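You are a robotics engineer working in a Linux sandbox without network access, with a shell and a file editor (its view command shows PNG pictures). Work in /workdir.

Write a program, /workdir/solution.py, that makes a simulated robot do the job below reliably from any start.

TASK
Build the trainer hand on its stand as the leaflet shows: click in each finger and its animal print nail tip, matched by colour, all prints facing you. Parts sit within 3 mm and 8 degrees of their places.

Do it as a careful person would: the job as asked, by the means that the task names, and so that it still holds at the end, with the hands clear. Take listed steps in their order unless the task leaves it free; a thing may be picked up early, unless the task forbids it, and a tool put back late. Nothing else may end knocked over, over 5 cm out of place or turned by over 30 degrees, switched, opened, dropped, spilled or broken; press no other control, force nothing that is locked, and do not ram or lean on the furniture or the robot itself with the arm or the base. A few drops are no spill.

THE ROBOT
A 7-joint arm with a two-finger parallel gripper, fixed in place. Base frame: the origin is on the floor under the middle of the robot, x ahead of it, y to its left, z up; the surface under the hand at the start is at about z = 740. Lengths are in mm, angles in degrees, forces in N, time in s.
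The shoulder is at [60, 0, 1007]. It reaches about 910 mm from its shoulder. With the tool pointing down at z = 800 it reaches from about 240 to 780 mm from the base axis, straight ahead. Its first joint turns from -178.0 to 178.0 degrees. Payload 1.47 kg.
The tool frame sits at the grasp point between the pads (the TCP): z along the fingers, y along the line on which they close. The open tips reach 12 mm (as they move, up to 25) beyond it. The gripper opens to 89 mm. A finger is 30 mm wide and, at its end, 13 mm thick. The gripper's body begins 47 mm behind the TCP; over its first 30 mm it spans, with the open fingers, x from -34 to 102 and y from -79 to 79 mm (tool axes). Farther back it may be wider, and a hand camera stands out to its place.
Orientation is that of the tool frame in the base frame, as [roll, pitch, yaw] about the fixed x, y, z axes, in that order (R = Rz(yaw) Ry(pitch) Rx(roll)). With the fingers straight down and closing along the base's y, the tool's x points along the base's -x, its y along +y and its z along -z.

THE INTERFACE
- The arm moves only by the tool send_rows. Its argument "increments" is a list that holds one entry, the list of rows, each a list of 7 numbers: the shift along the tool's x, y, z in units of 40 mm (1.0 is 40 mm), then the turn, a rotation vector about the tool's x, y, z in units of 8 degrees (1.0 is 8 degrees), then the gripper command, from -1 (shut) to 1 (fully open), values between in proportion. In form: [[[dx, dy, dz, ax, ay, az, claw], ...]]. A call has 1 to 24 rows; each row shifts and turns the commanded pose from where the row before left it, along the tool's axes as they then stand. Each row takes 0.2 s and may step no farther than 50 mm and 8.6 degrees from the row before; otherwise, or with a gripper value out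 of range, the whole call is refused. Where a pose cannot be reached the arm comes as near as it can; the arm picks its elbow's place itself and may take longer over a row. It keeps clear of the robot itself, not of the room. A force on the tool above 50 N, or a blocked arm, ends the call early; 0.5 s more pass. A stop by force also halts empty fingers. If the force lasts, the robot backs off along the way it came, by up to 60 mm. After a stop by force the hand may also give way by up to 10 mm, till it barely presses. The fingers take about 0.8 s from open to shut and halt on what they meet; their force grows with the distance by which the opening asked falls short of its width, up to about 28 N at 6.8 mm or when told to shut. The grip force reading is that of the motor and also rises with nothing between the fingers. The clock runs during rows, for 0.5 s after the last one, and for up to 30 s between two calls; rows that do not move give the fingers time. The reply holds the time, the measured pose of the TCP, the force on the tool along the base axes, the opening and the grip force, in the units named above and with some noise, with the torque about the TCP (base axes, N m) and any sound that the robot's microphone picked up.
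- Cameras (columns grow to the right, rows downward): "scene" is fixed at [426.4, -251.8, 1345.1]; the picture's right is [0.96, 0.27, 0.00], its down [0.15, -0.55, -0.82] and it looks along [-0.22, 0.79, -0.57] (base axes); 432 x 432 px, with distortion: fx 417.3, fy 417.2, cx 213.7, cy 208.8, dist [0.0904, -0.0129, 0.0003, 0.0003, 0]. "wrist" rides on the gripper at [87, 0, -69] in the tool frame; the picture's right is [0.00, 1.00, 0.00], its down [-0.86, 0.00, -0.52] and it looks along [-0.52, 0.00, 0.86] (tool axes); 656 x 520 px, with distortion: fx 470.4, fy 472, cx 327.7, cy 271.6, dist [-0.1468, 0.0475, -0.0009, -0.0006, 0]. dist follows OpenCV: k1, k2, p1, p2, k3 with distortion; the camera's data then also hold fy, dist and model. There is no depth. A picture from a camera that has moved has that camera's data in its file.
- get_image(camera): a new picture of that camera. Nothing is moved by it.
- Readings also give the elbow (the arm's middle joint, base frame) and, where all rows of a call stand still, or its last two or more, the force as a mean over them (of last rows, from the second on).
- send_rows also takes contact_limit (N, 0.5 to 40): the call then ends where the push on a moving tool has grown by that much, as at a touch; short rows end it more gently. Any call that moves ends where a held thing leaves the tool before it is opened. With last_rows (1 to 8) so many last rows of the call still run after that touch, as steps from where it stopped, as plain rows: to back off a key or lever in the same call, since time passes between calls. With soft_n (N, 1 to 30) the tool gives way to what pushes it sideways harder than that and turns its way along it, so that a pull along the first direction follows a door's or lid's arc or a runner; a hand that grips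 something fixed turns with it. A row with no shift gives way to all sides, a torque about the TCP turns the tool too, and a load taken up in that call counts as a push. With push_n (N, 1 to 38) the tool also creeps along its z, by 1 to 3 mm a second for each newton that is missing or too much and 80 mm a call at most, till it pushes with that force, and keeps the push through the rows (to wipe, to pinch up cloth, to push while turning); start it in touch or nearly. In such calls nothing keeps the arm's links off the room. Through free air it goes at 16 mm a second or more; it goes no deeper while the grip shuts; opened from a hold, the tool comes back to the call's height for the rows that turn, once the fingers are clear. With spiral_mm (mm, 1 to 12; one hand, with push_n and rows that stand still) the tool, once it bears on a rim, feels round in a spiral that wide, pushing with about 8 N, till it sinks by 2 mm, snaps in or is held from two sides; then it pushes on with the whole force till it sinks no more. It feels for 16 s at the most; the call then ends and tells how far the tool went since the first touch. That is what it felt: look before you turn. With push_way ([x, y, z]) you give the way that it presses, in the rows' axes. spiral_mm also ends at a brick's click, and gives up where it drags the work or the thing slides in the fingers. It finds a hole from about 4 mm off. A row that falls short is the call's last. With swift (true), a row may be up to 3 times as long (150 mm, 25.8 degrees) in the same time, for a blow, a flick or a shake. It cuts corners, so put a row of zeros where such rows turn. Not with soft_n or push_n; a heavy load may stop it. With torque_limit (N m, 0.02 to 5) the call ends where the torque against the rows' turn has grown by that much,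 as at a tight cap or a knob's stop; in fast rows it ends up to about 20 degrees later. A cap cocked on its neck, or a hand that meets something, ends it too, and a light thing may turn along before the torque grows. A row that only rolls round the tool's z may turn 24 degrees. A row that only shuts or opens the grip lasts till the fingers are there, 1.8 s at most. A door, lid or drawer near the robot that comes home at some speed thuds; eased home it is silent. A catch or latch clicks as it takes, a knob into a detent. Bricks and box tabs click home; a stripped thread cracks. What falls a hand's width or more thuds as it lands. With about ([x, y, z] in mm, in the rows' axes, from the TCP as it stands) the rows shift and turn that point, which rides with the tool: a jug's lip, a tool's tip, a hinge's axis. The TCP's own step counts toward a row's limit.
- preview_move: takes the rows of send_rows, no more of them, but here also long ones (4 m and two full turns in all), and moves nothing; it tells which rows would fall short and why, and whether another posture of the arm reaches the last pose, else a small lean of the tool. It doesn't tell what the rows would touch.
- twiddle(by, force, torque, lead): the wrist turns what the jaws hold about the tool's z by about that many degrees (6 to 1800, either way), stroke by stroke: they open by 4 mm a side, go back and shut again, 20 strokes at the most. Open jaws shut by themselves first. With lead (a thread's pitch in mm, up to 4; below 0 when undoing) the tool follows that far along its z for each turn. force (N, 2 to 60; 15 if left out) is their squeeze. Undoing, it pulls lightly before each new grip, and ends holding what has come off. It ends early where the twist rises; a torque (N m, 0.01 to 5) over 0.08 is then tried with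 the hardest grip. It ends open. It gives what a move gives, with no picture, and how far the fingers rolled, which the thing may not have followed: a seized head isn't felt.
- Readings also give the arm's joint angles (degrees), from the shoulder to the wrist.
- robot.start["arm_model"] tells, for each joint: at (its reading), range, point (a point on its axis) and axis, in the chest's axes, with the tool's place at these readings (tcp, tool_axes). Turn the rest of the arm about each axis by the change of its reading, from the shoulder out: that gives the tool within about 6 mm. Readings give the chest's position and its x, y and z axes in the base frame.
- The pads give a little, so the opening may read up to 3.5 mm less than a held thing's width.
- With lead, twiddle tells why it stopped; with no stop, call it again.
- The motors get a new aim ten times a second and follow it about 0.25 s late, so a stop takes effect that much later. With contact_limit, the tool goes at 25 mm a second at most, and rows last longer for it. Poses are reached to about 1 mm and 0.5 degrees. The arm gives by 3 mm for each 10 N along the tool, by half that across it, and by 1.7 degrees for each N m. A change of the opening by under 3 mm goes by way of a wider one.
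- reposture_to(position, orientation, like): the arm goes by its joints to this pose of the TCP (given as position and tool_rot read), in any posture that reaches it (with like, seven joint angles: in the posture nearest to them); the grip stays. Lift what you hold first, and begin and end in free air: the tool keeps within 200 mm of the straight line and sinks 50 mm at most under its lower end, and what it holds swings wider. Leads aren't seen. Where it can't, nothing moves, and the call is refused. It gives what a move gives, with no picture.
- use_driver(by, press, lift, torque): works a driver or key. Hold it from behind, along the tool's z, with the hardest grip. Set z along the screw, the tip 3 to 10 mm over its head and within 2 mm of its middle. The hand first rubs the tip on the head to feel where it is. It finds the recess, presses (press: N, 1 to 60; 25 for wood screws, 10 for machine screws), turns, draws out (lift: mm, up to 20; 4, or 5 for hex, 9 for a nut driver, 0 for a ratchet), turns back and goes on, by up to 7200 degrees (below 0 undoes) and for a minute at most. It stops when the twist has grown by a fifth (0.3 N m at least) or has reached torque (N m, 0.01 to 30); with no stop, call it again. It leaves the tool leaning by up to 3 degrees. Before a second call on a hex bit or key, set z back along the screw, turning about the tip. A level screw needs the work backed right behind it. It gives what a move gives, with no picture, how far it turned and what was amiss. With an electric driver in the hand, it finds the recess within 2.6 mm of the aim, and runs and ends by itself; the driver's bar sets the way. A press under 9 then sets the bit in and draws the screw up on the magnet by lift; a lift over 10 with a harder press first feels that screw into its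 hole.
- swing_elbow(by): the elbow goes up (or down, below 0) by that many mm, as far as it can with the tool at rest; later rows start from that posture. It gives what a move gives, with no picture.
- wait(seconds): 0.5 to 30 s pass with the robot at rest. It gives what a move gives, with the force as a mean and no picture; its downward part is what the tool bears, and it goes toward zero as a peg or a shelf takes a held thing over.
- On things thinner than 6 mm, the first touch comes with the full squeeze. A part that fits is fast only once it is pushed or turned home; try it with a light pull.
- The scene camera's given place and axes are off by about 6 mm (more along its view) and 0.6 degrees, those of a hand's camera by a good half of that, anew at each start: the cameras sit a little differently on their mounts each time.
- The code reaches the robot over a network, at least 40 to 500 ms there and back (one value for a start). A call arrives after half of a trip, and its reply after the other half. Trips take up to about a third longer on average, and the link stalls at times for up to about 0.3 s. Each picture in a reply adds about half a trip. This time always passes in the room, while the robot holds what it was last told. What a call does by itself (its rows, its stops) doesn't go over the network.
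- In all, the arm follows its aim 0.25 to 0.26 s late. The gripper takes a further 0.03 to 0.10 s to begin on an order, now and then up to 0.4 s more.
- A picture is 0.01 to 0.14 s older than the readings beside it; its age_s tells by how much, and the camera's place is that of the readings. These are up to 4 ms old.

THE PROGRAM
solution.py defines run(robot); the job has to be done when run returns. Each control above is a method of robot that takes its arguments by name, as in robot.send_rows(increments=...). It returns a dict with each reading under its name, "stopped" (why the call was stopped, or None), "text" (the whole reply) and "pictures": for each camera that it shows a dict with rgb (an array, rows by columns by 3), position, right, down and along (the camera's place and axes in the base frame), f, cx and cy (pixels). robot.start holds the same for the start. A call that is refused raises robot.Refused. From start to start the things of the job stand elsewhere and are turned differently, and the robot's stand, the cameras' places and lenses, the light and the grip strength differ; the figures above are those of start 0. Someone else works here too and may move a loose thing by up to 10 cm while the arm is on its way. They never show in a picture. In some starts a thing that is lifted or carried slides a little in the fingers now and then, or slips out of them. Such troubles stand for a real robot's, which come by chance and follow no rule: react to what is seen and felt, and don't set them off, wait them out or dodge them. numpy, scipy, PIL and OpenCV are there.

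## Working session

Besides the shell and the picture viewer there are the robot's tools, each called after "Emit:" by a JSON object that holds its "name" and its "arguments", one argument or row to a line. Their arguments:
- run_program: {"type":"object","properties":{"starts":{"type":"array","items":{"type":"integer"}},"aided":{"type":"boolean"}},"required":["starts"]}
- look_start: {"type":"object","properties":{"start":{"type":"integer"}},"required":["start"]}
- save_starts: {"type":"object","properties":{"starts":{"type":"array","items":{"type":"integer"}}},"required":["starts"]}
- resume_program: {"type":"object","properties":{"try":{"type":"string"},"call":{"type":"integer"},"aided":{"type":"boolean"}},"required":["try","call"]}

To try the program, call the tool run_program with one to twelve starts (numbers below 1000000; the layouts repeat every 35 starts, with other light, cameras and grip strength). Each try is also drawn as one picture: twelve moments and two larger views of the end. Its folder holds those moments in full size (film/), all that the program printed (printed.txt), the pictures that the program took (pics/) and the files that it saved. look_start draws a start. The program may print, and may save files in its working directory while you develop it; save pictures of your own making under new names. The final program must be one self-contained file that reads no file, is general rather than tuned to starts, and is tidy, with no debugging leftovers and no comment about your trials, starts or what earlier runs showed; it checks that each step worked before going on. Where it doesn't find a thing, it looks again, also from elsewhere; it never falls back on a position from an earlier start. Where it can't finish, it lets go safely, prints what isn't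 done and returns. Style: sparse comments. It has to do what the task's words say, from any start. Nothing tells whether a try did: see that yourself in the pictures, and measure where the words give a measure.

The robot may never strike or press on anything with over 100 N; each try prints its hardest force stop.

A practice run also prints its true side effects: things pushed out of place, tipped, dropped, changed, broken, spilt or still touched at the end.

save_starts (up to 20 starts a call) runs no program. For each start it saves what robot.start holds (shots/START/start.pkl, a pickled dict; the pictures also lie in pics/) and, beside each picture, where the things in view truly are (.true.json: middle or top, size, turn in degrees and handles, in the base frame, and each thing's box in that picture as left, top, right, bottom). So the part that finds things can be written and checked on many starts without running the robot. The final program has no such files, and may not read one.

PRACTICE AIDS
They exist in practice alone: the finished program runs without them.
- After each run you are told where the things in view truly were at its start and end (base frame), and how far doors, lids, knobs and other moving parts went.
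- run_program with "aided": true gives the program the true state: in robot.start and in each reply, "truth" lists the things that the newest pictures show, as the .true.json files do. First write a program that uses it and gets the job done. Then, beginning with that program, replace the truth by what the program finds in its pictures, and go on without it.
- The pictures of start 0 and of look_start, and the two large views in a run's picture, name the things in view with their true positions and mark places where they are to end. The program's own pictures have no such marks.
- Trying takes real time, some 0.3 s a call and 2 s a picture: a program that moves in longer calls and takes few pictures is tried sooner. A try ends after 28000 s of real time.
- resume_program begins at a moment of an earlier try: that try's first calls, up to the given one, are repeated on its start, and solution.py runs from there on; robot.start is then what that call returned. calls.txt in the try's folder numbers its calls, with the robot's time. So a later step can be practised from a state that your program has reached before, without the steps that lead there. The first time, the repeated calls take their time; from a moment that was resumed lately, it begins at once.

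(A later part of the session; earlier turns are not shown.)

```bash
cd /workdir/dev; cat src/c_vision.py src/d_arm.py
```

```text
# ---------------------------------------------------------------- pictures

CAMERA = pose([86.8, 0, -69.5], turn(Y, -31.16) @ turn(UP, 90))


def looking(target, azimuth, elevation, away):
    """The tool pose from which the wrist camera looks at the target."""
    along = heading(azimuth) * np.cos(np.radians(elevation)) - UP * np.sin(np.radians(elevation))
    right = heading(azimuth + 90)
    return pose(target - along * away, np.stack([right, np.cross(along, right), along], 1)) @ inv(CAMERA)


def label_pixels(rgb, tint):
    """Each pixel's material, judged against the table's colour, and that colour (log R/G, log B/G, log G)."""
    log = np.log(cv2.GaussianBlur(rgb.astype(np.float32), (0, 0), 0.8) + 3)
    F = np.dstack([log[..., 0] - log[..., 1], log[..., 2] - log[..., 1], log[..., 1]])
    some = F[::4, ::4].reshape(-1, 3)
    if tint is None:
        tint = np.median(some[some[:, 0] + 0.2 * some[:, 1] < -0.04], 0)
    for _ in range(3):
        table = some[(abs((some - tint) @ [1, 0.2, 0]) < 0.05) & (abs(some[:, 1] - tint[1]) < 0.25)]
        tint = np.median(table, 0) if len(table) > 500 else tint
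    a, blue, light = np.moveaxis(F - tint, -1, 0)
    red = a + 0.2 * blue
    neutral = (red > 0) & (red < 0.27) & (blue > -0.06)
    rules = [(TOP, (abs(red) < 0.06) & (abs(blue) < 0.22)), (GREEN, (red < -0.1) & (blue < -0.08)),
             (WHITE, neutral & (light > -0.5)), (DARK, neutral), (PINK, (red > 0.45) & (blue > 0.17)),
             (ORANGE, a > 0.54), (YELLOW, (a > 0.2) & (blue < -0.28)), (SKIN, (red > 0.27) & (blue < 0.2))]
    return np.select([hit for _, hit in rules], [label for label, _ in rules], OTHER).astype(np.uint8), tint


class View:
    """A picture of the wrist camera; mount is the error of that camera's given place."""

    def __init__(self, picture, opening, mount, tint=None):
        axes = np.stack([picture["right"], picture["down"], picture["along"]], 1)
        self.given = pose(picture["position"], Rotation.from_matrix(axes).as_matrix())
        self.tool, self.opening, self.mount = self.given @ inv(CAMERA), opening, mount
        self.f = np.array([picture["f"], picture.get("fy", picture["f"])])
        self.centre = np.array([picture["cx"], picture["cy"]])
        self.dist = np.array(picture.get("dist", np.zeros(5)), float)
        self.rgb = picture["rgb"]
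        self.size = np.array(self.rgb.shape[1::-1])
        self.hand = jaws_mesh(opening)
        self.labels, self.tint = label_pixels(self.rgb, tint)

    @property
    def image(self):
        """The picture with the table's brightness at 100 and the shadows opened up."""
        return 200 * np.sqrt(cv2.GaussianBlur(self.rgb.astype(np.float32), (0, 0), 0.6) / np.exp(self.tint[2]))

    @property
    def T(self):
        return self.given @ self.mount

    def pixels(self, points):
        """Pixels of points given in the camera's frame."""
        x, y = np.moveaxis(points[..., :2] / np.maximum(points[..., 2:], 1), -1, 0)
        r = np.minimum(x * x + y * y, 1.5)
        k1, k2, p1, p2, k3 = self.dist.tolist()
        gain = 1 + r * (k1 + r * (k2 + r * k3))
        u = x * gain + 2 * p1 * x * y + p2 * (r + 2 * x * x)
        v = y * gain + p1 * (r + 2 * y * y) + 2 * p2 * x * y
        return np.stack([u, v], -1) * self.f + self.centre

    def project(self, points):
        return self.pixels(apply(inv(self.T), points))

    def inside(self, uv, margin=4):
        return ((uv > margin) & (uv < self.size - 1 - margin)).all(-1)

    def parent(self, thing):
        """The frame that the thing's pose is given in, seen from the camera."""
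        return inv(self.T) @ self.tool if thing.held else inv(self.T)

    def silhouette(self, points, margin):
        mask = np.zeros(self.labels.shape, np.uint8)
        if points[:, 2].max() > 20:
            hull = cv2.convexHull(np.clip(self.pixels(points), -3000, 3000).astype(np.int32))
            cv2.fillConvexPoly(mask, hull, 1)
            cv2.polylines(mask, [hull], True, 1, 2 * margin)
        return mask > 0

    def unexplained(self, things):
        """The labels, but for those of the jaws and of the given things."""
        labels = self.labels.copy()
        for box in self.hand.V.reshape(-1, 16, 3):
            labels[self.silhouette(apply(inv(self.T) @ self.tool, box), 5)] = UNKNOWN
        for thing in things:
            own = np.isin(self.labels, (DARK, WHITE)) if thing.main == DARK else self.labels != TOP
            labels[own & self.silhouette(apply(self.parent(thing) @ thing.T, thing.mesh.V), 2)] = UNKNOWN
        return labels

    def read(self, labels, points):
        """The labels at points given in the camera's frame."""
        uv = self.pixels(points)
        seen = self.inside(uv, 0) & (points[..., 2] > 20)
        uv = (uv * seen[..., None] + 0.5).astype(int)
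        return np.where(seen, labels[uv[..., 1], uv[..., 0]], UNKNOWN)

    def cast(self, things, rays):
        """Depth, material and normal of what each ray meets first; material -1 is the background."""
        depth, material, normal = np.full(len(rays), np.inf), np.full(len(rays), -1), np.zeros((len(rays), 3))
        bodies = [(t.mesh, self.parent(t) @ t.T) for t in things] + [(self.hand, inv(self.T) @ self.tool)]
        directions = unit(np.c_[rays, np.ones(len(rays))])
        for mesh, T in bodies:
            middle = apply(T, mesh.middle)
            if norm(np.cross(directions, middle), axis=1).min(initial=np.inf) > mesh.radius:
                continue
            face, z = mesh.cast(T, rays)
            first = z < depth
            depth[first], material[first] = z[first], mesh.material[face[first]]
            normal[first] = mesh.N[face[first]] @ T[:3, :3].T
        return depth, material, normal


def outline(view, thing, others, step):
    """Points on the thing's visible edges: in the camera's frame, as pixels, their normals, the materials beside them."""
    mesh, T = thing.mesh, view.parent(thing) @ thing.T
    front = mesh.facing(inv(T)[:3, 3])[mesh.sides]
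    edges = mesh.edges[(front[:, 0] != front[:, 1]) | (mesh.sharp & front[:, 0])]
    A, B = apply(T, mesh.V[edges[:, 0]]), apply(T, mesh.V[edges[:, 1]])
    length = np.minimum(norm(view.pixels(A) - view.pixels(B), axis=1), 1000) + 1e-9
    total = np.cumsum(length)
    at = np.arange(step / 2, total[-1], step)
    k = np.searchsorted(total, at)
    P = B[k] + ((total[k] - at) / length[k])[:, None] * (A - B)[k]
    uv = view.pixels(P)
    normal = unit(view.pixels(P + 0.01 * (B - A)[k]) - uv)[:, ::-1] * [1, -1]
    ok = view.inside(uv) & (P[:, 2] > 20)
    P, uv, normal = P[ok], uv[ok], normal[ok]
    rays = P[:, :2] / P[:, 2:] + np.array([-0.3, 0.3, -2, 2])[:, None, None] * normal / view.f
    depth, material, N = view.cast([thing] + [t for t in others if t is not thing], rays.reshape(-1, 2))
    depth, material, N = depth.reshape(4, -1), material.reshape(4, -1), N.reshape(4, -1, 3)
    ok = (depth[:2].max(0) > P[:, 2] - 0.6) & (depth[:2].min(0) > P[:, 2] - 3) & (material[:2] == material[2:]).all(0)
    ok &= (material[0] != material[1]) | ((N[2] * N[3]).sum(1) < 0.8) | (abs(np.diff(np.minimum(depth[:2], 1e4), axis=0))[0] > 15)
    ok &= apply(view.T, P)[:, 2] > TABLE - 1.5
    return P[ok], uv[ok], normal[ok], material[:2, ok]


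def find_edges(view, image, uv, normal, materials, reach):
    """How far along its normal each outline point finds an edge of the right colours, and how clear that is."""
    s = np.arange(-reach - 3, reach + 3.01, 0.5)
    line = (uv[:, None] + s[:, None] * normal[:, None]).astype(np.float32)
    along = (normal[:, ::-1] * [1, -1])[:, None].astype(np.float32)
    profile = np.mean([cv2.remap(image, line + k * along, None, cv2.INTER_CUBIC, borderMode=cv2.BORDER_REPLICATE)
                       for k in (-1, 0, 1)], 0)
    slope = norm(profile[:, 7:-5] - profile[:, 5:-7], axis=2)
    labels = cv2.remap(view.labels, line, None, cv2.INTER_NEAREST, borderMode=cv2.BORDER_REPLICATE)
    sides = []
    for own, other, starts in ((0, 1, (0, 2)), (1, 0, (10, 12))):
        own, other = materials[own, :, None], materials[other, :, None]
        fits = np.where(own < 0, (labels != other) & ((labels != DARK) | (other != HAND)), (labels == own) | (own > DARK))
        fits |= (own == GREY) & ((labels == WHITE) | (labels == DARK)) | (own == DARK) & (labels == WHITE)
        sides.append(np.any([fits[:, k:k + slope.shape[1]] for k in starts], 0))
    s, gate = s[6:-6], 0.2 + 0.8 * (sides[0] & sides[1])
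    peak = np.zeros(slope.shape, bool)
    peak[:, 1:-1] = (slope[:, 1:-1] >= slope[:, 2:]) & (slope[:, 1:-1] > slope[:, :-2])
    score = np.sqrt(slope) * peak * gate * np.exp(-0.7 * (s / reach) ** 2)
    i, k = np.arange(len(uv)), np.clip(score.argmax(1), 1, len(s) - 2)
    a, b, c = slope[i, k - 1], slope[i, k], slope[i, k + 1]
    offset = s[k] + np.clip(0.25 * (a - c) / np.minimum(a - 2 * b + c, -1e-6), -0.5, 0.5)
    return offset, np.clip((b - 2.5) / 8, 0, 1) * gate[i, k] * (score[i, k] > 0)


def refine(targets, others, reaches=(8, 5, 3, 2, 2), mount_doubt=None):
    """Fits (thing, views, doubt) targets to the edges in their views; returns the shares of edges found.

    Doubt is the spread of a thing's present pose: three shifts and three turns about its middle.
    With mount_doubt, the camera's mount is fitted along with them.
    """
    mount, calibrate = targets[0][1][0].mount, mount_doubt is not None
    spread = np.concatenate([doubt for _, _, doubt in targets] + [mount_doubt if calibrate else np.full(6, 1e-6)])
    moved = np.r_[np.zeros(6 * len(targets)), untwist(mount) if calibrate else np.zeros(6)]
    images = {id(view): view.image for _, views, _ in targets for view in views}
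    for reach in reaches:
        rows = [np.zeros((0, len(moved) + 3))]
        for n, (thing, views, _) in enumerate(targets):
            for view in views:
                P, uv, normal, materials = outline(view, thing, others, 3 if reach < 4 else 5)
                if not len(P):
                    continue
                offset, weight = find_edges(view, images[id(view)], uv, normal, materials, reach + 0.5)
                g = np.stack([((view.pixels(P + 0.01 * e) - uv) * normal).sum(1) * 100 for e in np.eye(3)], 1)
                parent, J = view.parent(thing), np.zeros((len(P), len(moved)))
                J[:, 6 * n:6 * n + 3] = g @ parent[:3, :3]
                J[:, 6 * n + 3:6 * n + 6] = np.radians(np.cross(P - apply(parent, thing.middle), g) @ parent[:3, :3])
                J[:, -6:] = -np.c_[g, np.radians(np.cross(P, g))]
                rows.append(np.c_[J, offset, weight, np.full(len(P), n)])
        rows = np.vstack(rows)
        J, (offset, weight, owner), step = rows[:, :-3], rows[:, -3:].T, np.zeros(len(moved))
        for _ in range(6):
            w = 0.3 * weight / (1 + ((offset - J @ step) / max(reach / 3, 0.7)) ** 2) ** 2
            step = np.linalg.solve(J.T @ (J * w[:, None]) + np.diag(spread ** -2.0), J.T @ (w * offset) - moved / spread ** 2)
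        moved += step
        poses = [pose(t.middle) @ twist(x) @ pose(-t.middle) @ t.T for (t, _, _), x in zip(targets, step.reshape(-1, 6))]
        for (thing, _, _), T in zip(targets, poses):
            thing.T = T
        mount[:] = mount @ twist(step[-6:])
    found = (weight > 0.3) & (abs(offset - J @ step) < 1.2)
    return [found[owner == n].sum() / max((owner == n).sum(), 30) for n in range(len(targets))]


def likeness(thing, poses, sights, n=None):
    """How well the colours in (view, labels) sights bear out each pose, from 0 to 1; n limits the points."""
    score = np.ones(len(poses))
    for k, (P, N, material) in enumerate(thing.probes):
        halo, rise = material is None, N @ poses[0, 2, :3]
        use = np.flatnonzero((abs(rise) < 0.4 if halo else rise > -0.2) | (n is None))[:n and n * (1 + halo)]
        P, N, hits, total = P[use].astype(np.float32), N[use].astype(np.float32), 0, 0
        for view, labels in sights:
            T = (view.parent(thing) @ poses).astype(np.float32)
            turned = T[:, :3, :3].transpose(0, 2, 1)
            points = P @ turned + T[:, None, :3, 3]
            facing = -np.einsum("ijk,ijk->ij", N @ turned, points) / np.sqrt(np.einsum("ijk,ijk->ij", points, points))
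            found = view.read(labels, points)
            seen = (found != UNKNOWN) & (abs(facing) < 0.16 if halo else facing > 0.25)
            hits += (seen & (found != thing.main if halo else found == material[use])).sum(1)
            total += seen.sum(1)
        share = (hits + 0.3 * bool(n)) / (total + 0.03 * len(P) + 0.5)
        score *= share ** 2 if k == 0 or halo else 0.1 + 0.9 * np.minimum(1.5 * share, 1)
    return score


def uprights(x):
    """Poses on the table for rows of x, y and yaw."""
    T = np.tile(np.eye(4), (len(x), 1, 1))
    T[:, :3, :3] = Rotation.from_euler("z", x[:, 2:], degrees=True).as_matrix()
    T[:, :2, 3], T[:, 2, 3] = x[:, :2], TABLE
    return T


def search(thing, rest, spots, sights):
    """The best few poses of the thing in that resting pose, with its middle over one of the spots."""
    core = apply(rest, thing.points.mean(0))
    rest = shifted(rest, core * [-1, -1, 0])
    points = np.c_[spots, np.full(len(spots), TABLE + core[2])]
    found = np.array([view.read(labels, apply(inv(view.T), points)) for view, labels in sights])
    likely = spots[(found == thing.main).sum(0) > 0.4 * (found != UNKNOWN).sum(0)]
    if not len(likely):
        return []
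    spots = spots[cKDTree(likely).query(spots, distance_upper_bound=15)[0] < 15] if thing.mesh.radius > 60 else likely
    yaws = np.arange(0, 360, 7.5 if thing.mesh.radius > 60 else 15.0)
    x = np.c_[np.repeat(spots, len(yaws), 0), np.tile(yaws, len(spots))]
    for n, keep in ((10, max(1500, len(x) // 8)), (40, 60), (None, 60)):
        parts = np.array_split(x, len(x) // 5000 + 1)
        score = np.concatenate([likeness(thing, uprights(part) @ rest, sights, n) for part in parts])
        x = x[np.argsort(-score)[:keep]]
    best = []
    while len(x) and len(best) < 2:
        top, x = x[0], x[(norm(x[:, :2] - x[0, :2], axis=1) > 15) | (abs(wrap(x[:, 2] - x[0, 2])) > 40)]
        for step in (3, 2, 1.5, 1):
            near = top + (np.mgrid[-1:2, -1:2, -1:2].reshape(3, -1).T * [step, step, 2.5 * step])
            top = near[likeness(thing, uprights(near) @ rest, sights).argmax()]
        best.append(uprights(top[None])[0] @ rest)
    return best


# ---------------------------------------------------------------- the arm

OPEN, REACH = 89.0, 722.0


def tip_reach(opening):
    """How far the jaws' tips lie beyond the TCP."""
    return np.sqrt(55 ** 2 - (opening / 2 - 9) ** 2) - 29.8


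def hand_boxes(opening):
    """Middles and half sizes of boxes round the hand, in the tool frame; the first four are the jaws."""
    y, z = max(opening, 0) / 2, tip_reach(opening)
    boxes = []
    for a, b in (([-15, y, z - 40], [15, y + 13, z]), ([-19, y, z - 50], [19, y + 24, z - 28]),
                 ([-19, 0, -75], [19, max(y + 35, 58), z - 45])):
        boxes += [(a, b), ([a[0], -b[1], a[2]], [b[0], -a[1], b[2]])]
    boxes += [([-33, -52, -80], [33, 52, -47]), ([-40, -56, -175], [40, 56, -80]), ([70, -18, -105], [110, 18, -62]),
              ([30, -10, -125], [80, 10, -85]), ([-58, -25, -125], [-30, 25, -76])]
    boxes = np.array(boxes, float)
    return boxes.mean(1), (boxes[:, 1] - boxes[:, 0]) / 2


def jaws_mesh(opening):
    """The jaws as they look: a pad on a plate, with a rib and a link behind it."""
    mesh, y, z = Mesh(), max(opening, 0) / 2 + 0.3, tip_reach(opening)
    for side in (-1, 1):
        mesh.block(0, side * (y + 1.1), 14.7, 1.1, z - 40, z - 1.0, HAND)
        mesh.block(0, side * (y + 4.8), 15.3, 2.6, z - 18, z - 1.45, HAND)
        mesh.block(0, side * (y + 5.6), 15.6, 3.5, z - 40, z - 17.9, HAND, True)
        mesh.block(0, side * (y + 12), 19, 12, z - 50, z - 38, HAND, True)
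    return mesh.done(170)


def hand_heights(T, opening):
    """How far each of the hand's boxes is above the table."""
    middle, half = hand_boxes(opening)
    return middle @ T[2, :3] - half @ abs(T[2, :3]) + T[2, 3] - TABLE


def hand_gap(T, opening, cloud, most=40):
    """The least distance of the hand from the cloud."""
    middle, half = hand_boxes(opening)
    P = (cloud - T[:3, 3]) @ T[:3, :3]
    P = P[(abs(P - [26, 0, -75]) < np.array([84, 80, 101]) + most).all(1)]
    for m, h in zip(middle, half):
        d = abs(P - m) - h
        most = norm(np.maximum(d[d.max(1) < most], 0), axis=1).min(initial=most)
    return most


class Kinematics:
    def __init__(self, start):
        model, chest, axes = start["arm_model"], np.array(start["chest position"]), np.array(start["chest axes"]).T
        self.at = np.radians(model["at"])
        self.low, self.high = np.radians(np.array(model["range"]) + [4, -4]).T
        self.low[3], self.high[3] = np.radians([30, 160])
        self.points, self.axes = np.array(model["point"]) @ axes.T + chest, unit(np.array(model["axis"]) @ axes.T)
        tool_axes = Rotation.from_matrix(axes @ np.array(model["tool_axes"]).T).as_matrix()
        self.tool = pose(axes @ model["tcp"] + chest, tool_axes)
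        self.skew = np.cross(np.eye(3)[None], self.axes[:, None])
        self.shoulder = self.points[1]

    def forward(self, q):
        """The tool's pose, and a point and the direction of each joint's axis."""
        d = (q - self.at)[:, None, None]
        M = np.tile(np.eye(4), (7, 1, 1))
        M[:, :3, :3] += np.sin(d) * self.skew + (1 - np.cos(d)) * self.skew @ self.skew
        M[:, :3, 3] = self.points - (M[:, :3, :3] @ self.points[..., None])[..., 0]
        for i in range(1, 7):
            M[i] = M[i - 1] @ M[i]
        R = M[:, :3, :3]
        return M[6] @ self.tool, (R @ self.points[..., None])[..., 0] + M[:, :3, 3], (R @ self.axes[..., None])[..., 0]

    def track(self, T, q, rounds=40, relax=4):
        """Joint angles near q that reach T, or None."""
        q = np.clip(q, self.low, self.high)
        for i in range(rounds):
            tool, points, axes = self.forward(q)
            error = np.r_[(T[:3, 3] - tool[:3, 3]) / 300, np.radians(turn_of(T[:3, :3] @ tool[:3, :3].T))]
            if error @ error < 1e-6 and i >= relax:
                return q
            J = np.vstack([np.cross(axes, tool[:3, 3] - points).T / 300, axes.T])
            pull = -q * [0, 0, 0.3, 0, 0.08, 0, 0] * (i < relax)
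            for _ in range(2):
                step = pull + J.T @ np.linalg.solve(J @ J.T + 2e-4 * np.eye(6), error - J @ pull)
                free = ~(((q <= self.low) & (step < 0)) | ((q >= self.high) & (step > 0)))
                if free.all():
                    break
                J, pull = J * free, pull * free
            q = np.clip(q + step * min(1, 0.5 / (abs(step).max() + 1e-9)), self.low, self.high)
        return None

    def wrist(self, T):
        return T[:3, 3] - 247 * T[:3, 2] - self.shoulder

    def postures(self, T):
        """Easy postures that reach T, the easiest first."""
        if norm(self.wrist(T)) > REACH:
            return []
        azimuth = bearing(self.wrist(T))
        roll = wrap(azimuth - bearing(T[:3, 0] * (1 - T[2, 2]) + T[:3, 2] * T[2, 0]))
        rolls = [roll] + [roll - np.sign(roll) * 360] * int(abs(roll) > 130)
        found = [self.track(T, np.radians([azimuth, 23, 0, 97, 0, 52, r])) for r in rolls]
        return sorted((q for q in found if q is not None and self.strain(q) < 3), key=self.strain)

    @staticmethod
    def strain(q):
        d = np.degrees(q)
        over = np.maximum([(abs(d[6]) - 150) / 30, (50 - d[3]) / 20, (d[3] - 145) / 15], 0)
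        return (d[2] / 50) ** 2 + (d[4] / 70) ** 2 + over @ over

    def drawn_in(self, T):
        """T, shifted towards or away from the shoulder until it is well within reach."""
        d = self.wrist(T)
        r = np.hypot(*d[:2])
        near, far = np.sqrt(max(340 ** 2 - d[2] ** 2, 200 ** 2)), np.sqrt(max(680 ** 2 - d[2] ** 2, 200 ** 2))
        return shifted(T, np.r_[d[:2], 0] / r * (np.clip(r, near, far) - r))

    def links_gap(self, q, cloud):
        """The least distance of the forearm and the wrist from the table and from the cloud."""
        T, points, axes = self.forward(q)
        top, gap = T[:3, 3] - 247 * T[:3, 2], 100
        for a, b, r in ((points[5] - 330 * axes[4], points[5], 75), (points[5], top, 62),
                        (top, T[:3, 3] - 175 * T[:3, 2], 52)):
            P = cloud[cloud[:, 2] > min(a[2], b[2]) - r - 40] - a
            t = np.clip(P @ (b - a) / ((b - a) @ (b - a)), 0, 1)
            gap = min(gap, min(a[2], b[2]) - r - TABLE, norm(P - t[:, None] * (b - a), axis=1).min(initial=200) - r)
        return gap


class Arm:
    def __init__(self, robot):
        self.robot, self.kin, self.mount = robot, Kinematics(robot.start), np.eye(4)
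        self.heard = ""
        self.read(robot.start)
        self.take_aim()
        self.width, self.tint = OPEN, None

    def read(self, reply):
        self.reply, self.opening, self.q = reply, reply["opening"], np.radians(reply["joint angles"])
        self.T = pose(reply["position"], Rotation.from_euler("xyz", reply["tool_rot"], degrees=True).as_matrix())
        self.force = np.array(reply.get("mean force", reply["force"]))
        self.heard += reply.get("heard") or ""
        return reply

    def take_aim(self):
        self.aim = self.T.copy()

    def follow(self, path, **options):
        """Runs through the poses; False if the call was stopped or fell short."""
        for i in range(0, len(path), 24):
            rows = []
            for T in path[i:i + 24]:
                step = untwist(inv(self.aim) @ T) / [40, 40, 40, 8, 8, 8]
                rows.append(step.tolist() + [float(np.clip(2 * self.width / OPEN - 1, -1, 1))])
                self.aim = T
            reply = self.read(self.robot.send_rows(increments=[rows], **options))
            if reply["stopped"] or any(key.startswith("out of reach") for key in reply):
                self.take_aim()
                return False
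        if {"push_n", "soft_n"} & set(options):
            self.take_aim()
        return True

    def line(self, T, step=40, rest=0, **options):
        return self.follow(between(self.aim, T, step) + [T] * rest, **options)

    def settle(self, T, within=0.7, tries=4):
        """Goes to a near pose and corrects what the readings show."""
        self.line(T, 8, rest=1)
        for _ in range(tries):
            if distance(self.T, T) < within and angle(self.T, T) < 0.5:
                break
            self.aim = self.aim @ twist(0.7 * untwist(inv(self.aim) @ self.T))
            self.line(T, 8, rest=1)

    def stay(self, rows, **options):
        return self.follow([self.aim] * rows, **options)

    def grip(self, width, rows=1):
        self.width = width
        self.stay(rows)

    def swing(self, T, q):
        try:
            turned = Rotation.from_matrix(T[:3, :3]).as_euler("xyz", degrees=True)
            self.read(self.robot.reposture_to(position=T[:3, 3].tolist(), orientation=turned.tolist(),
                                              like=np.degrees(q).tolist()))
        except self.robot.Refused:
            return False
        if self.reply["stopped"] or distance(self.T, T) > 3:
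            self.take_aim()
            return False
        self.aim = T
        return True

    def gap(self, T, q, cloud, load):
        opening = max(self.opening, self.width)
        gap = min(hand_gap(T, opening, cloud), hand_heights(T, opening).min(), self.kin.links_gap(q, cloud))
        if load is not None:
            P = load.cloud[::4] @ T[:3, :3].T + T[:3, 3]
            near = cloud[norm(cloud - P.mean(0), axis=1) < load.mesh.radius + 50]
            gap = min(gap, P[:, 2].min() - TABLE, cKDTree(near).query(P)[0].min() - 2 if len(near) else 50)
        return gap

    def route(self, goal, cloud, load):
        """Legs to the goal that keep clear of the cloud: (pose, None) is straight, (pose, q) is by the joints."""
        kin, start = self.kin, self.aim
        ends = kin.postures(goal)
        if not ends:
            return None
        first, last = self.gap(start, self.q, cloud, load), self.gap(goal, ends[0], cloud, load)

        def clear(T, q, margin):
            need = min(margin, first + 0.2 * distance(T, start), last + 0.2 * distance(T, goal)) - 3
            return self.gap(T, q, cloud, load) >= need

        def straight(A, B, q):
            for T in between(A, B, 20):
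                q = kin.track(T, q, 12, 1)
                if q is None or not clear(T, q, 20):
                    return None
            return q

        def by_joints(q, end):
            steps = np.linspace(q, end, int(abs(end - q).max() / 0.06) + 2)[1:]
            return all(clear(kin.forward(s)[0], s, 35) for s in steps)

        low = min(start[2, 3], goal[2, 3])
        for lift in (0, 30, 60, 100, 150, 200, 260, 320):
            A, B = [kin.drawn_in(shifted(T, UP * (low + lift - T[2, 3]))) if low + lift > T[2, 3] + 1 else T
                    for T in (start, goal)]
            q = straight(start, A, self.q)
            if q is None:
                continue
            legs = [(A, None)] * (A is not start)
            if angle(A, B) < 50:
                end = straight(A, B, q)
                end = None if end is None else straight(B, goal, end)
                if end is not None and kin.strain(end) < kin.strain(ends[0]) + 0.4:
                    return legs + [(B, None)] + [(goal, None)] * (B is not goal)
            for end in ends:
                above = kin.track(B, end)
                if above is not None and straight(B, goal, above) is not None and by_joints(q, above):
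                    return legs + [(B, above)] + [(goal, None)] * (B is not goal)
        return None

    def travel(self, goal, cloud, load=None, rest=0):
        legs = self.route(goal, cloud, load)
        if legs is None:
            return False
        path = []
        for T, q in legs:
            if q is None:
                path += between(path[-1] if path else self.aim, T, 30 if load else 45)
                continue
            if (path and not self.follow(path)) or not self.swing(T, q):
                return False
            path = []
        path += [goal] * rest
        return not path or self.follow(path)

    def picture(self):
        view = View(self.robot.get_image(camera="wrist")["pictures"]["wrist"], self.opening, self.mount, self.tint)
        self.tint = view.tint
        return view
```

```bash
cd /workdir/dev; cat src/e_bench.py
```

```text
# ---------------------------------------------------------------- what is on the table

ON_TABLE = np.array([3, 3, 0.4, 0.15, 0.15, 4])
IN_SEAT = np.array([1, 1, 0.5, 2, 2, 4])
LOOSE = np.array([3, 3, 1.5, 8, 8, 8])
IN_HAND = np.array([2, 0.5, 2, 1.5, 4, 1.5])
MOUNT_DOUBT = np.array([4, 4, 6, 0.5, 0.5, 0.5])
CELL = 5.0


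def spun(T, yaw):
    return T @ upright([0, 0, 0], yaw)


class Bench:
    def __init__(self):
        self.stand = Thing("stand", stand_mesh())
        self.finger_holder = Thing("finger holder", holder_mesh(FINGER_HOLDER))
        self.tip_holder = Thing("tip holder", holder_mesh(TIP_HOLDER))
        self.palm = Thing("palm", palm_mesh(), rolls=(0, 180, 90, 270))
        self.fingers = [Thing(name, finger_mesh(c), c, (0, 180, 60, 300, 120, 240), False)
                        for c, name in enumerate(FINGER_NAMES)]
        self.nails = [Thing(name + " nail tip", nail_mesh(c), c, (0, 180), False) for c, name in enumerate(PRINT_NAMES)]
        white_last = [YELLOW, ORANGE, GREEN, PINK, WHITE]
        self.things = [self.stand, self.finger_holder, self.tip_holder, self.palm]
        self.things += [self.fingers[c] for c in white_last] + [self.nails[c] for c in white_last]
        self.room = np.zeros((0, 3))

    def known(self, *but):
        return [t for t in self.things if t.T is not None and t not in but]

    def cloud(self, *but):
        return np.vstack([self.room] + [t.cloud for t in self.known(*but) if not t.held])

    def home(self, part):
        """What the part belongs on, and its pose there in that thing's frame."""
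        if part is self.palm:
            return self.stand, pose([0, 0, STAND_TOP])
        if part in self.fingers:
            return self.palm, pose(SOCKETS[part.colour])
        return self.fingers[part.colour], pose(slot_of(part.colour))

    def holes(self, part, yaws=(0,)):
        """The free holes of the part's holder, as (holder, pose)."""
        holder, pitch = (self.finger_holder, FINGER_PITCH) if part in self.fingers else (self.tip_holder, TIP_PITCH)
        if part is self.palm or holder.T is None:
            return []
        holes = [holder.T @ pose([k * pitch, 0, HOLDER_TOP]) for k in range(-2, 3)]
        others = [t for t in self.known(part) if t.base is holder]
        return [(holder, spun(T, yaw)) for T in holes for yaw in yaws if all(distance(T, t.T) > 10 for t in others)]

    def seats(self, part):
        """The (base, pose) seats that the part may be found in."""
        if part.main == DARK:
            return []
        base, seat = self.home(part)
        yaws = [] if base.T is None or base.held else range(0, 360, 6) if part is self.palm else [0]
        return [(base, spun(base.T @ seat, yaw)) for yaw in yaws] + self.holes(part)

    @staticmethod
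    def doubt(thing):
        return IN_HAND if thing.held else IN_SEAT if thing.base else ON_TABLE if thing.T[2, 2] > 0.999 else LOOSE

    def sights(self, thing, views):
        others = [t for t in self.known(thing) if t.main != DARK or thing.main == DARK]
        sights = [(view, view.unexplained(others)) for view in views]
        if thing.main == DARK:
            for _, labels in sights:
                labels[(labels <= SKIN) & (labels != WHITE)] = UNKNOWN
        return sights

    def fit(self, thing, views, base, T):
        """Fits the thing from that pose on; gives the share of its edges that were found, and the pose."""
        thing.base, thing.T = base, T
        return refine([(thing, views, self.doubt(thing))], self.known(), (10, 6, 3, 2, 2))[0], thing.T

    def locate(self, thing, views, spots):
        """Looks for the thing in its seats and over the spots; True if it is found."""
        thing.put(None)
        sights, fits, top = self.sights(thing, views), [(0, 0, None, None)], 0.13
        for rest in [None] + thing.rests:
            options = self.seats(thing) if rest is None else [(None, T) for T in search(thing, rest, spots, sights)]
            scores = likeness(thing, np.array([T for _, T in options]), sights) if options else np.zeros(0)
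            top = scores.max(initial=top)
            for k in [k for k in np.argsort(-scores)[:2] if scores[k] > 0.6 * top]:
                share, T = self.fit(thing, views, *options[k])
                score = likeness(thing, T[None], sights)[0]
                fits += [(share + 0.15 * score, share, options[k][0], T)] * int(share > 0.45 and score > 0.15)
            if max(fit[1] for fit in fits) > 0.68:
                break
        _, share, base, T = max(fits, key=lambda fit: fit[0])
        backwards = share and thing.main == DARK and T[:2, 1] @ T[:2, 3] < 0
        thing.put(spun(T, 180) if backwards else T, base)
        thing.views = list(views)
        return T is not None

    def variants(self, thing):
        """Poses that look much like the thing's from afar."""
        T = thing.T
        if thing is self.stand and self.palm.base is None:
            return [spun(T, yaw) for yaw in range(30, 180, 30)]
        if thing.base in (self.finger_holder, self.tip_holder):
            return [spun(T, 180)]
        if thing in self.fingers and thing.base is None:
            core, rests = thing.points.mean(0), [thing.lying(roll) for roll in range(0, 360, 30)]
            rests = [spun(np.eye(4), bearing(T[:, 2]) - bearing(rest[:, 2])) @ rest for rest in rests]
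            return [shifted(rest, apply(T, core) - apply(rest, core)) for rest in rests]
        return []

    def inspect(self, thing, views, variants=False):
        """Refits the thing to close views; if they don't show it, it counts as lost."""
        options = [thing.T] + (self.variants(thing) if variants else [])
        fits = [self.fit(thing, views, thing.base, T) for T in options]
        merits = [share - 0.04 * (k > 0) for k, (share, _) in enumerate(fits)]
        share, thing.T = fits[int(np.argmax(merits))]
        return share

    def calibrate(self, views):
        """Fits the camera's mount to the jaws in these views and to all that has been seen."""
        jaws = Thing("jaws", views[0].hand)
        jaws.put(np.eye(4), held=True)
        targets = [(t, t.views, self.doubt(t)) for t in self.known() if t.views and t not in self.nails]
        if targets:
            return refine(targets + [(jaws, views[:2], np.full(6, 0.2))], self.known(), (5, 3, 2, 2), MOUNT_DOUBT)
        view, shifts = views[0], np.mgrid[-10:11, -10:11, -14:15].reshape(3, -1).T
        grey = cv2.GaussianBlur(np.mean([v.image[..., 1] for v in views], 0), (0, 0), 2)
        P, _, normal, _ = outline(view, jaws, [], 6)
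        u, v = np.moveaxis(np.clip(view.pixels(P - shifts[:, None]), 0, view.size - 1).astype(int), -1, 0)
        down, right = np.gradient(grey)
        contrast = np.sqrt(abs(right[v, u] * normal[:, 0] + down[v, u] * normal[:, 1])).sum(1)
        view.mount[:] = view.mount @ pose(shifts[contrast.argmax()])
        return refine([(jaws, views, np.full(6, 0.01))], [], (5, 3, 2), MOUNT_DOUBT * [1, 1, 1, 0.01, 0.01, 0.01])


def ground(sights, xy):
    """Which of the places show bare table in some view, and which show something else in any."""
    points = np.c_[xy.reshape(-1, 2), np.full(xy.size // 2, TABLE)]
    found = np.array([view.read(labels, apply(inv(view.T), points)) for view, labels in sights])
    return (found == TOP).any(0).reshape(xy.shape[:-1]), (found != UNKNOWN).any(0).reshape(xy.shape[:-1])


class Table:
    """The table's top as a grid: rows go from the front edge to the back, columns to the left."""

    def __init__(self, views):
        sights = [(view, view.unexplained([])) for view in views]
        xy = np.moveaxis(np.mgrid[-400:1100:CELL, -300:1200:CELL], 0, -1)
        hull = cv2.convexHull(xy[self.largest(ground(sights, xy)[0])].astype(np.float32))[:, 0]
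        sides = np.roll(hull, -1, 0) - hull
        front = sides[np.argmin(hull[:, 0] * sides[:, 1] - hull[:, 1] * sides[:, 0])]
        self.yaw = wrap(bearing(front))
        self.back, self.left = heading(self.yaw + 90)[:2], heading(self.yaw + 180)[:2]
        depth, side = np.mgrid[(hull @ self.back).min():1050:CELL, -700:(hull @ self.left).max():CELL]
        self.xy = depth[..., None] * self.back + side[..., None] * self.left
        self.bare = self.largest(ground(sights, self.xy)[0])
        self.spots = self.xy[cv2.distanceTransform((~self.bare).astype(np.uint8), cv2.DIST_L2, 5) * CELL < 70]

    @staticmethod
    def largest(mask):
        mask = cv2.morphologyEx(mask.astype(np.uint8), cv2.MORPH_OPEN, np.ones((3, 3)))
        _, labels, stats, _ = cv2.connectedComponentsWithStats(mask)
        return labels == 1 + stats[1:, cv2.CC_STAT_AREA].argmax() if len(stats) > 1 else labels < 0

    def obstacles(self, views, things):
        """Points on all that is not kit: it rises behind the last bare place, and a wall ends the table."""
        bare, seen = ground([(view, view.unexplained(things)) for view in views], self.xy)
        in_view = ground([(view, view.unexplained([])) for view in views], self.xy)[1]
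        kit = cKDTree(np.vstack([t.cloud[:, :2] for t in things])).query(self.xy, distance_upper_bound=12)[0] < 12
        taken = ~(self.largest(bare) | kit | (in_view & ~seen))
        taken[:4] = False
        taken = cv2.morphologyEx(taken.astype(np.uint8), cv2.MORPH_OPEN, np.ones((3, 3))) > 0
        rows = np.arange(len(taken))[:, None]
        height = np.minimum(20 + 1.5 * CELL * (rows - np.maximum.accumulate(rows * ~taken)), 270)
        some = np.zeros_like(taken)
        some[::2, ::2] = True
        some &= taken & (norm(self.xy, axis=2) < 1050) & (self.xy[..., 1] > -100)
        rim = some & (cv2.erode(taken.astype(np.uint8), np.ones((5, 5))) == 0)
        points = [np.c_[self.xy[some], TABLE + height[some]]]
        points += [np.c_[self.xy[rim & (height > z)], np.full((rim & (height > z)).sum(), TABLE + z)] for z in range(5, 270, 15)]
        wall = self.xy[0, -1] + np.arange(-300, 700, 25)[:, None] * self.back
        return np.vstack(points + [np.c_[wall, np.full(len(wall), TABLE + z)] for z in range(10, 700, 25)])
```

```bash
cd /workdir/dev; cat src/f_plan.py
```

```text
# ---------------------------------------------------------------- grasps

HOVER, PLAY, REGRASP = 45.0, 3.5, 5.0


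class Grasp:
    """The tool's pose T in the part's frame, and the part's width there."""

    def __init__(self, T, width, cost=0.0):
        self.T, self.width, self.cost = T, width, cost


def grasp_at(part, point, closing, up, tilt, x, depth, cost):
    """The tool leans by tilt about the closing line; the point lies at x across the jaws, depth behind their tips."""
    across = unit(np.cross(up, closing))
    R = np.stack([across, unit(closing), np.cross(across, unit(closing))], 1) @ turn(Y, tilt)
    P = (part.skin - point) @ R + [x, 0, -depth]
    y = P[(abs(P[:, 0]) < 15) & (abs(P[:, 2] + 20) < 20), 1]
    width = y.max() - y.min()
    return Grasp(pose(point + R @ [-x, y.min() + width / 2, depth - tip_reach(width)], R), width, cost)


def low_grasps(part, rest, point, closing, tilts, cost, offsets=(0,)):
    """Grasps on a lying part, with the jaws' lowest corner just above what it lies on."""
    up, floor, found = rest[2, :3], max(apply(rest, part.mesh.V)[:, 2].min(), TABLE), []
    below = min(apply(rest, point)[2] - floor - 1.8, 12)
    for side, tilt, offset in product((1, -1), tilts, offsets):
        sin, cos = abs(np.sin(np.radians(tilt))), np.cos(np.radians(tilt))
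        x = -np.sign(tilt) * max(15 - below / (2 * sin + 1e-6), 0)
        depth = (below - (15 - abs(x)) * sin) / cos
        grasp = grasp_at(part, point, side * closing, up, tilt, x + offset, depth, cost + abs(offset) / 10)
        rise = max(floor + 1.8 - TABLE - hand_heights(rest @ grasp.T, grasp.width)[:2].min(), 0)
        grasp.T, grasp.cost = shifted(grasp.T, up * rise), grasp.cost + 0.5 * rise
        found += [grasp] * int(rise < 0.6 * below and grasp.width < OPEN - 2)
    return found


def grasps_for(bench, part, rest):
    """Grasps from the top, and those that suit the pose which the part rests in."""
    up = rest[2, :3]
    lying, level = up[2] < 0.9, unit(np.cross(up, UP))
    if part is bench.palm:
        return [grasp_at(part, UP * 104, closing, UP, tilt, 0, 11, abs(tilt) / 20)
                for closing, tilt in product((Y, -Y), (0, 15, -15, 30, -30))]
    if part in bench.nails:
        return [grasp_at(part, UP * (NAIL_LENGTH - 4), closing, UP, tilt, x, 5, abs(tilt) / 15 + abs(x) / 20)
                for closing, tilt, x in product((Y, -Y), (0, 12, -12), (0, 5, -5))]
    tip = slot_of(part.colour) * [1, 0, 1]
    found = [grasp_at(part, tip, closing, UP, tilt, x, depth, abs(tilt) / 30 + abs(closing[0]) + abs(x) / 15 + (11 - depth) / 5)
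             for closing, tilt, x, depth in product((X, -X, Y, -Y), (0, 15, -15, 30, -30), (0, 6, -6), (11, 6))]
    if not lying:
        return found
    found += low_grasps(part, rest, tip, level, (32, 38, 44, 50, 54, 58, 61, 64), 0)
    for point in (tip, np.array([FINGER_BENDS[part.colour][2], 0, tip[2] / 3]), UP * BAND / 2):
        found += low_grasps(part, rest, point, level, (0, 12, -12, 24, -24) + (36, 48) * (point is not tip), 0.3)
        for lean in (10, -10):
            found += low_grasps(part, rest, point, turn(UP, lean) @ level, (0, 15, -15, 30), 0.5)
    for z in (BAND / 2, -7):
        found += low_grasps(part, rest, UP * z, level, (0, 10, -10), 1, (10, -10))
    dome = tip + UP * LEDGE
    span = dome + UP * FINGER_PEG
    span -= up * (span @ up)
    found += low_grasps(part, rest, dome - span / 2, span, (15, -15, 22, -22, 30, 38, 46), 2)
    for skew, offsets in ((0, (0, 6, -6, 10, -10)), (10, (0, 3, -3, 6, -6)), (-10, (0, 3, -3, 6, -6))):
        found += low_grasps(part, rest, dome - span / 2, turn(up, skew) @ span, (0, 8, -8), 2 + abs(skew) / 10, offsets)
    return found


class Planner:
    """Finds the grasp and the place for a part's next move: home, or to where it can be gripped anew."""

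    def __init__(self, bench, table, kin, part):
        self.bench, self.table, self.kin, self.part = bench, table, kin, part
        self.cloud = bench.cloud(part)

    def effort(self, T, grasp, least=0.9):
        """How awkward it is to hold the part at T by this grasp; infinite if that can't be done."""
        tool = T @ grasp.T
        above = shifted(tool, UP * HOVER)
        if max(norm(self.kin.wrist(tool)), norm(self.kin.wrist(above))) > REACH or tool[2, 2] > -0.2:
            return np.inf
        heights = hand_heights(tool, grasp.width)
        if heights[:2].min() < least or heights[2:].min() < least + 3.5:
            return np.inf
        near, gap = self.cloud[norm(self.cloud - tool[:3, 3], axis=1) < 260], 8
        for height in (0, 20, HOVER):
            gap = hand_gap(shifted(tool, UP * height), min(grasp.width + 2 * PLAY, OPEN), near, gap)
            if gap < least:
                return np.inf
        for q in self.kin.postures(tool):
            if self.kin.links_gap(q, self.cloud) > 8 and self.kin.track(above, q, 12, 1) is not None:
                return 0.05 * (8 - gap) ** 2 + 4 * max(2 - gap, 0) + self.kin.strain(q)
        return np.inf

    def clearings(self, rest):
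        """Poses on the bare table, well away from all else, in which the part rests as it does now."""
        table, part = self.table, self.part
        inland = cv2.distanceTransform(np.pad(table.bare, 1).astype(np.uint8), cv2.DIST_L2, 5)[1:-1, 1:-1] * CELL
        xy = table.xy[inland > part.mesh.radius + 20]
        room = cKDTree(self.cloud[:, :2]).query(xy)[0] - part.mesh.radius
        merit = np.minimum(room, 60) - 0.2 * abs(norm(xy - self.kin.shoulder[:2], axis=1) - 490) - 1e3 * (room < 15)
        merit -= 0.1 * norm(xy - self.bench.stand.T[:2, 3], axis=1)
        rest = shifted(rest, -apply(rest, part.mesh.middle) * [1, 1, 0] - UP * apply(rest, part.mesh.V)[:, 2].min())
        poses = []
        while len(poses) < 36 and merit.max(initial=-1e3) > -500:
            spot = xy[merit.argmax()]
            merit[norm(xy - spot, axis=1) < 100] = -1e3
            poses += [upright([*spot, TABLE], yaw) @ rest for yaw in range(0, 360, 30)]
        return [(None, T) for T in poses]

    def plan(self, goals, rest, held=None):
        """The moves (grasp, base, pose) that bring the part to a goal; it lies at rest, or lay there and is held."""
        part = self.part
        grasps = [held] * bool(held) + grasps_for(self.bench, part, rest)
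        places = [(part.base, rest)] + self.bench.holes(part, (0, 180))
        places += self.clearings(rest) if rest[2, 2] < 0.9 or part is self.bench.palm else []
        first_goal, places = len(places), places + goals
        cost = np.array([grasp.cost for grasp in grasps])
        # efforts are guessed, and worked out only along the cheapest way
        efforts = np.where([[T[2, :3] @ g.T[:3, 2] < -0.2 for g in grasps] for _, T in places], 0.3, np.inf)
        sure = np.zeros(efforts.shape, bool)
        if held:
            efforts[0], sure[0] = np.r_[0, cost[1:] + np.inf], True
        while True:
            to_go = np.r_[np.full(first_goal, np.inf), np.zeros(len(goals))]
            for _ in range(5):
                onward = (efforts + to_go[:, None]).min(0) + cost
                to_go[:first_goal] = (efforts[:first_goal] + onward).min(1) + REGRASP
            if to_go[0] == np.inf:
                return []
            steps, place = [], 0
            while place < first_goal:
                g = (efforts[place] + onward).argmin()
                steps += [(place, g), ((efforts[:, g] + to_go).argmin(), g)]
                place = steps[-1][0]
            doubtful = [step for step in steps if not sure[step]]
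            if not doubtful:
                return [(grasps[g], *places[place]) for place, g in steps[1::2]]
            place, g = min(doubtful, key=lambda step: step[0] % first_goal)
            efforts[place, g] = self.effort(places[place][1], grasps[g], 0.1 if grasps[g] is held else 0.9)
            sure[place, g] = True
```

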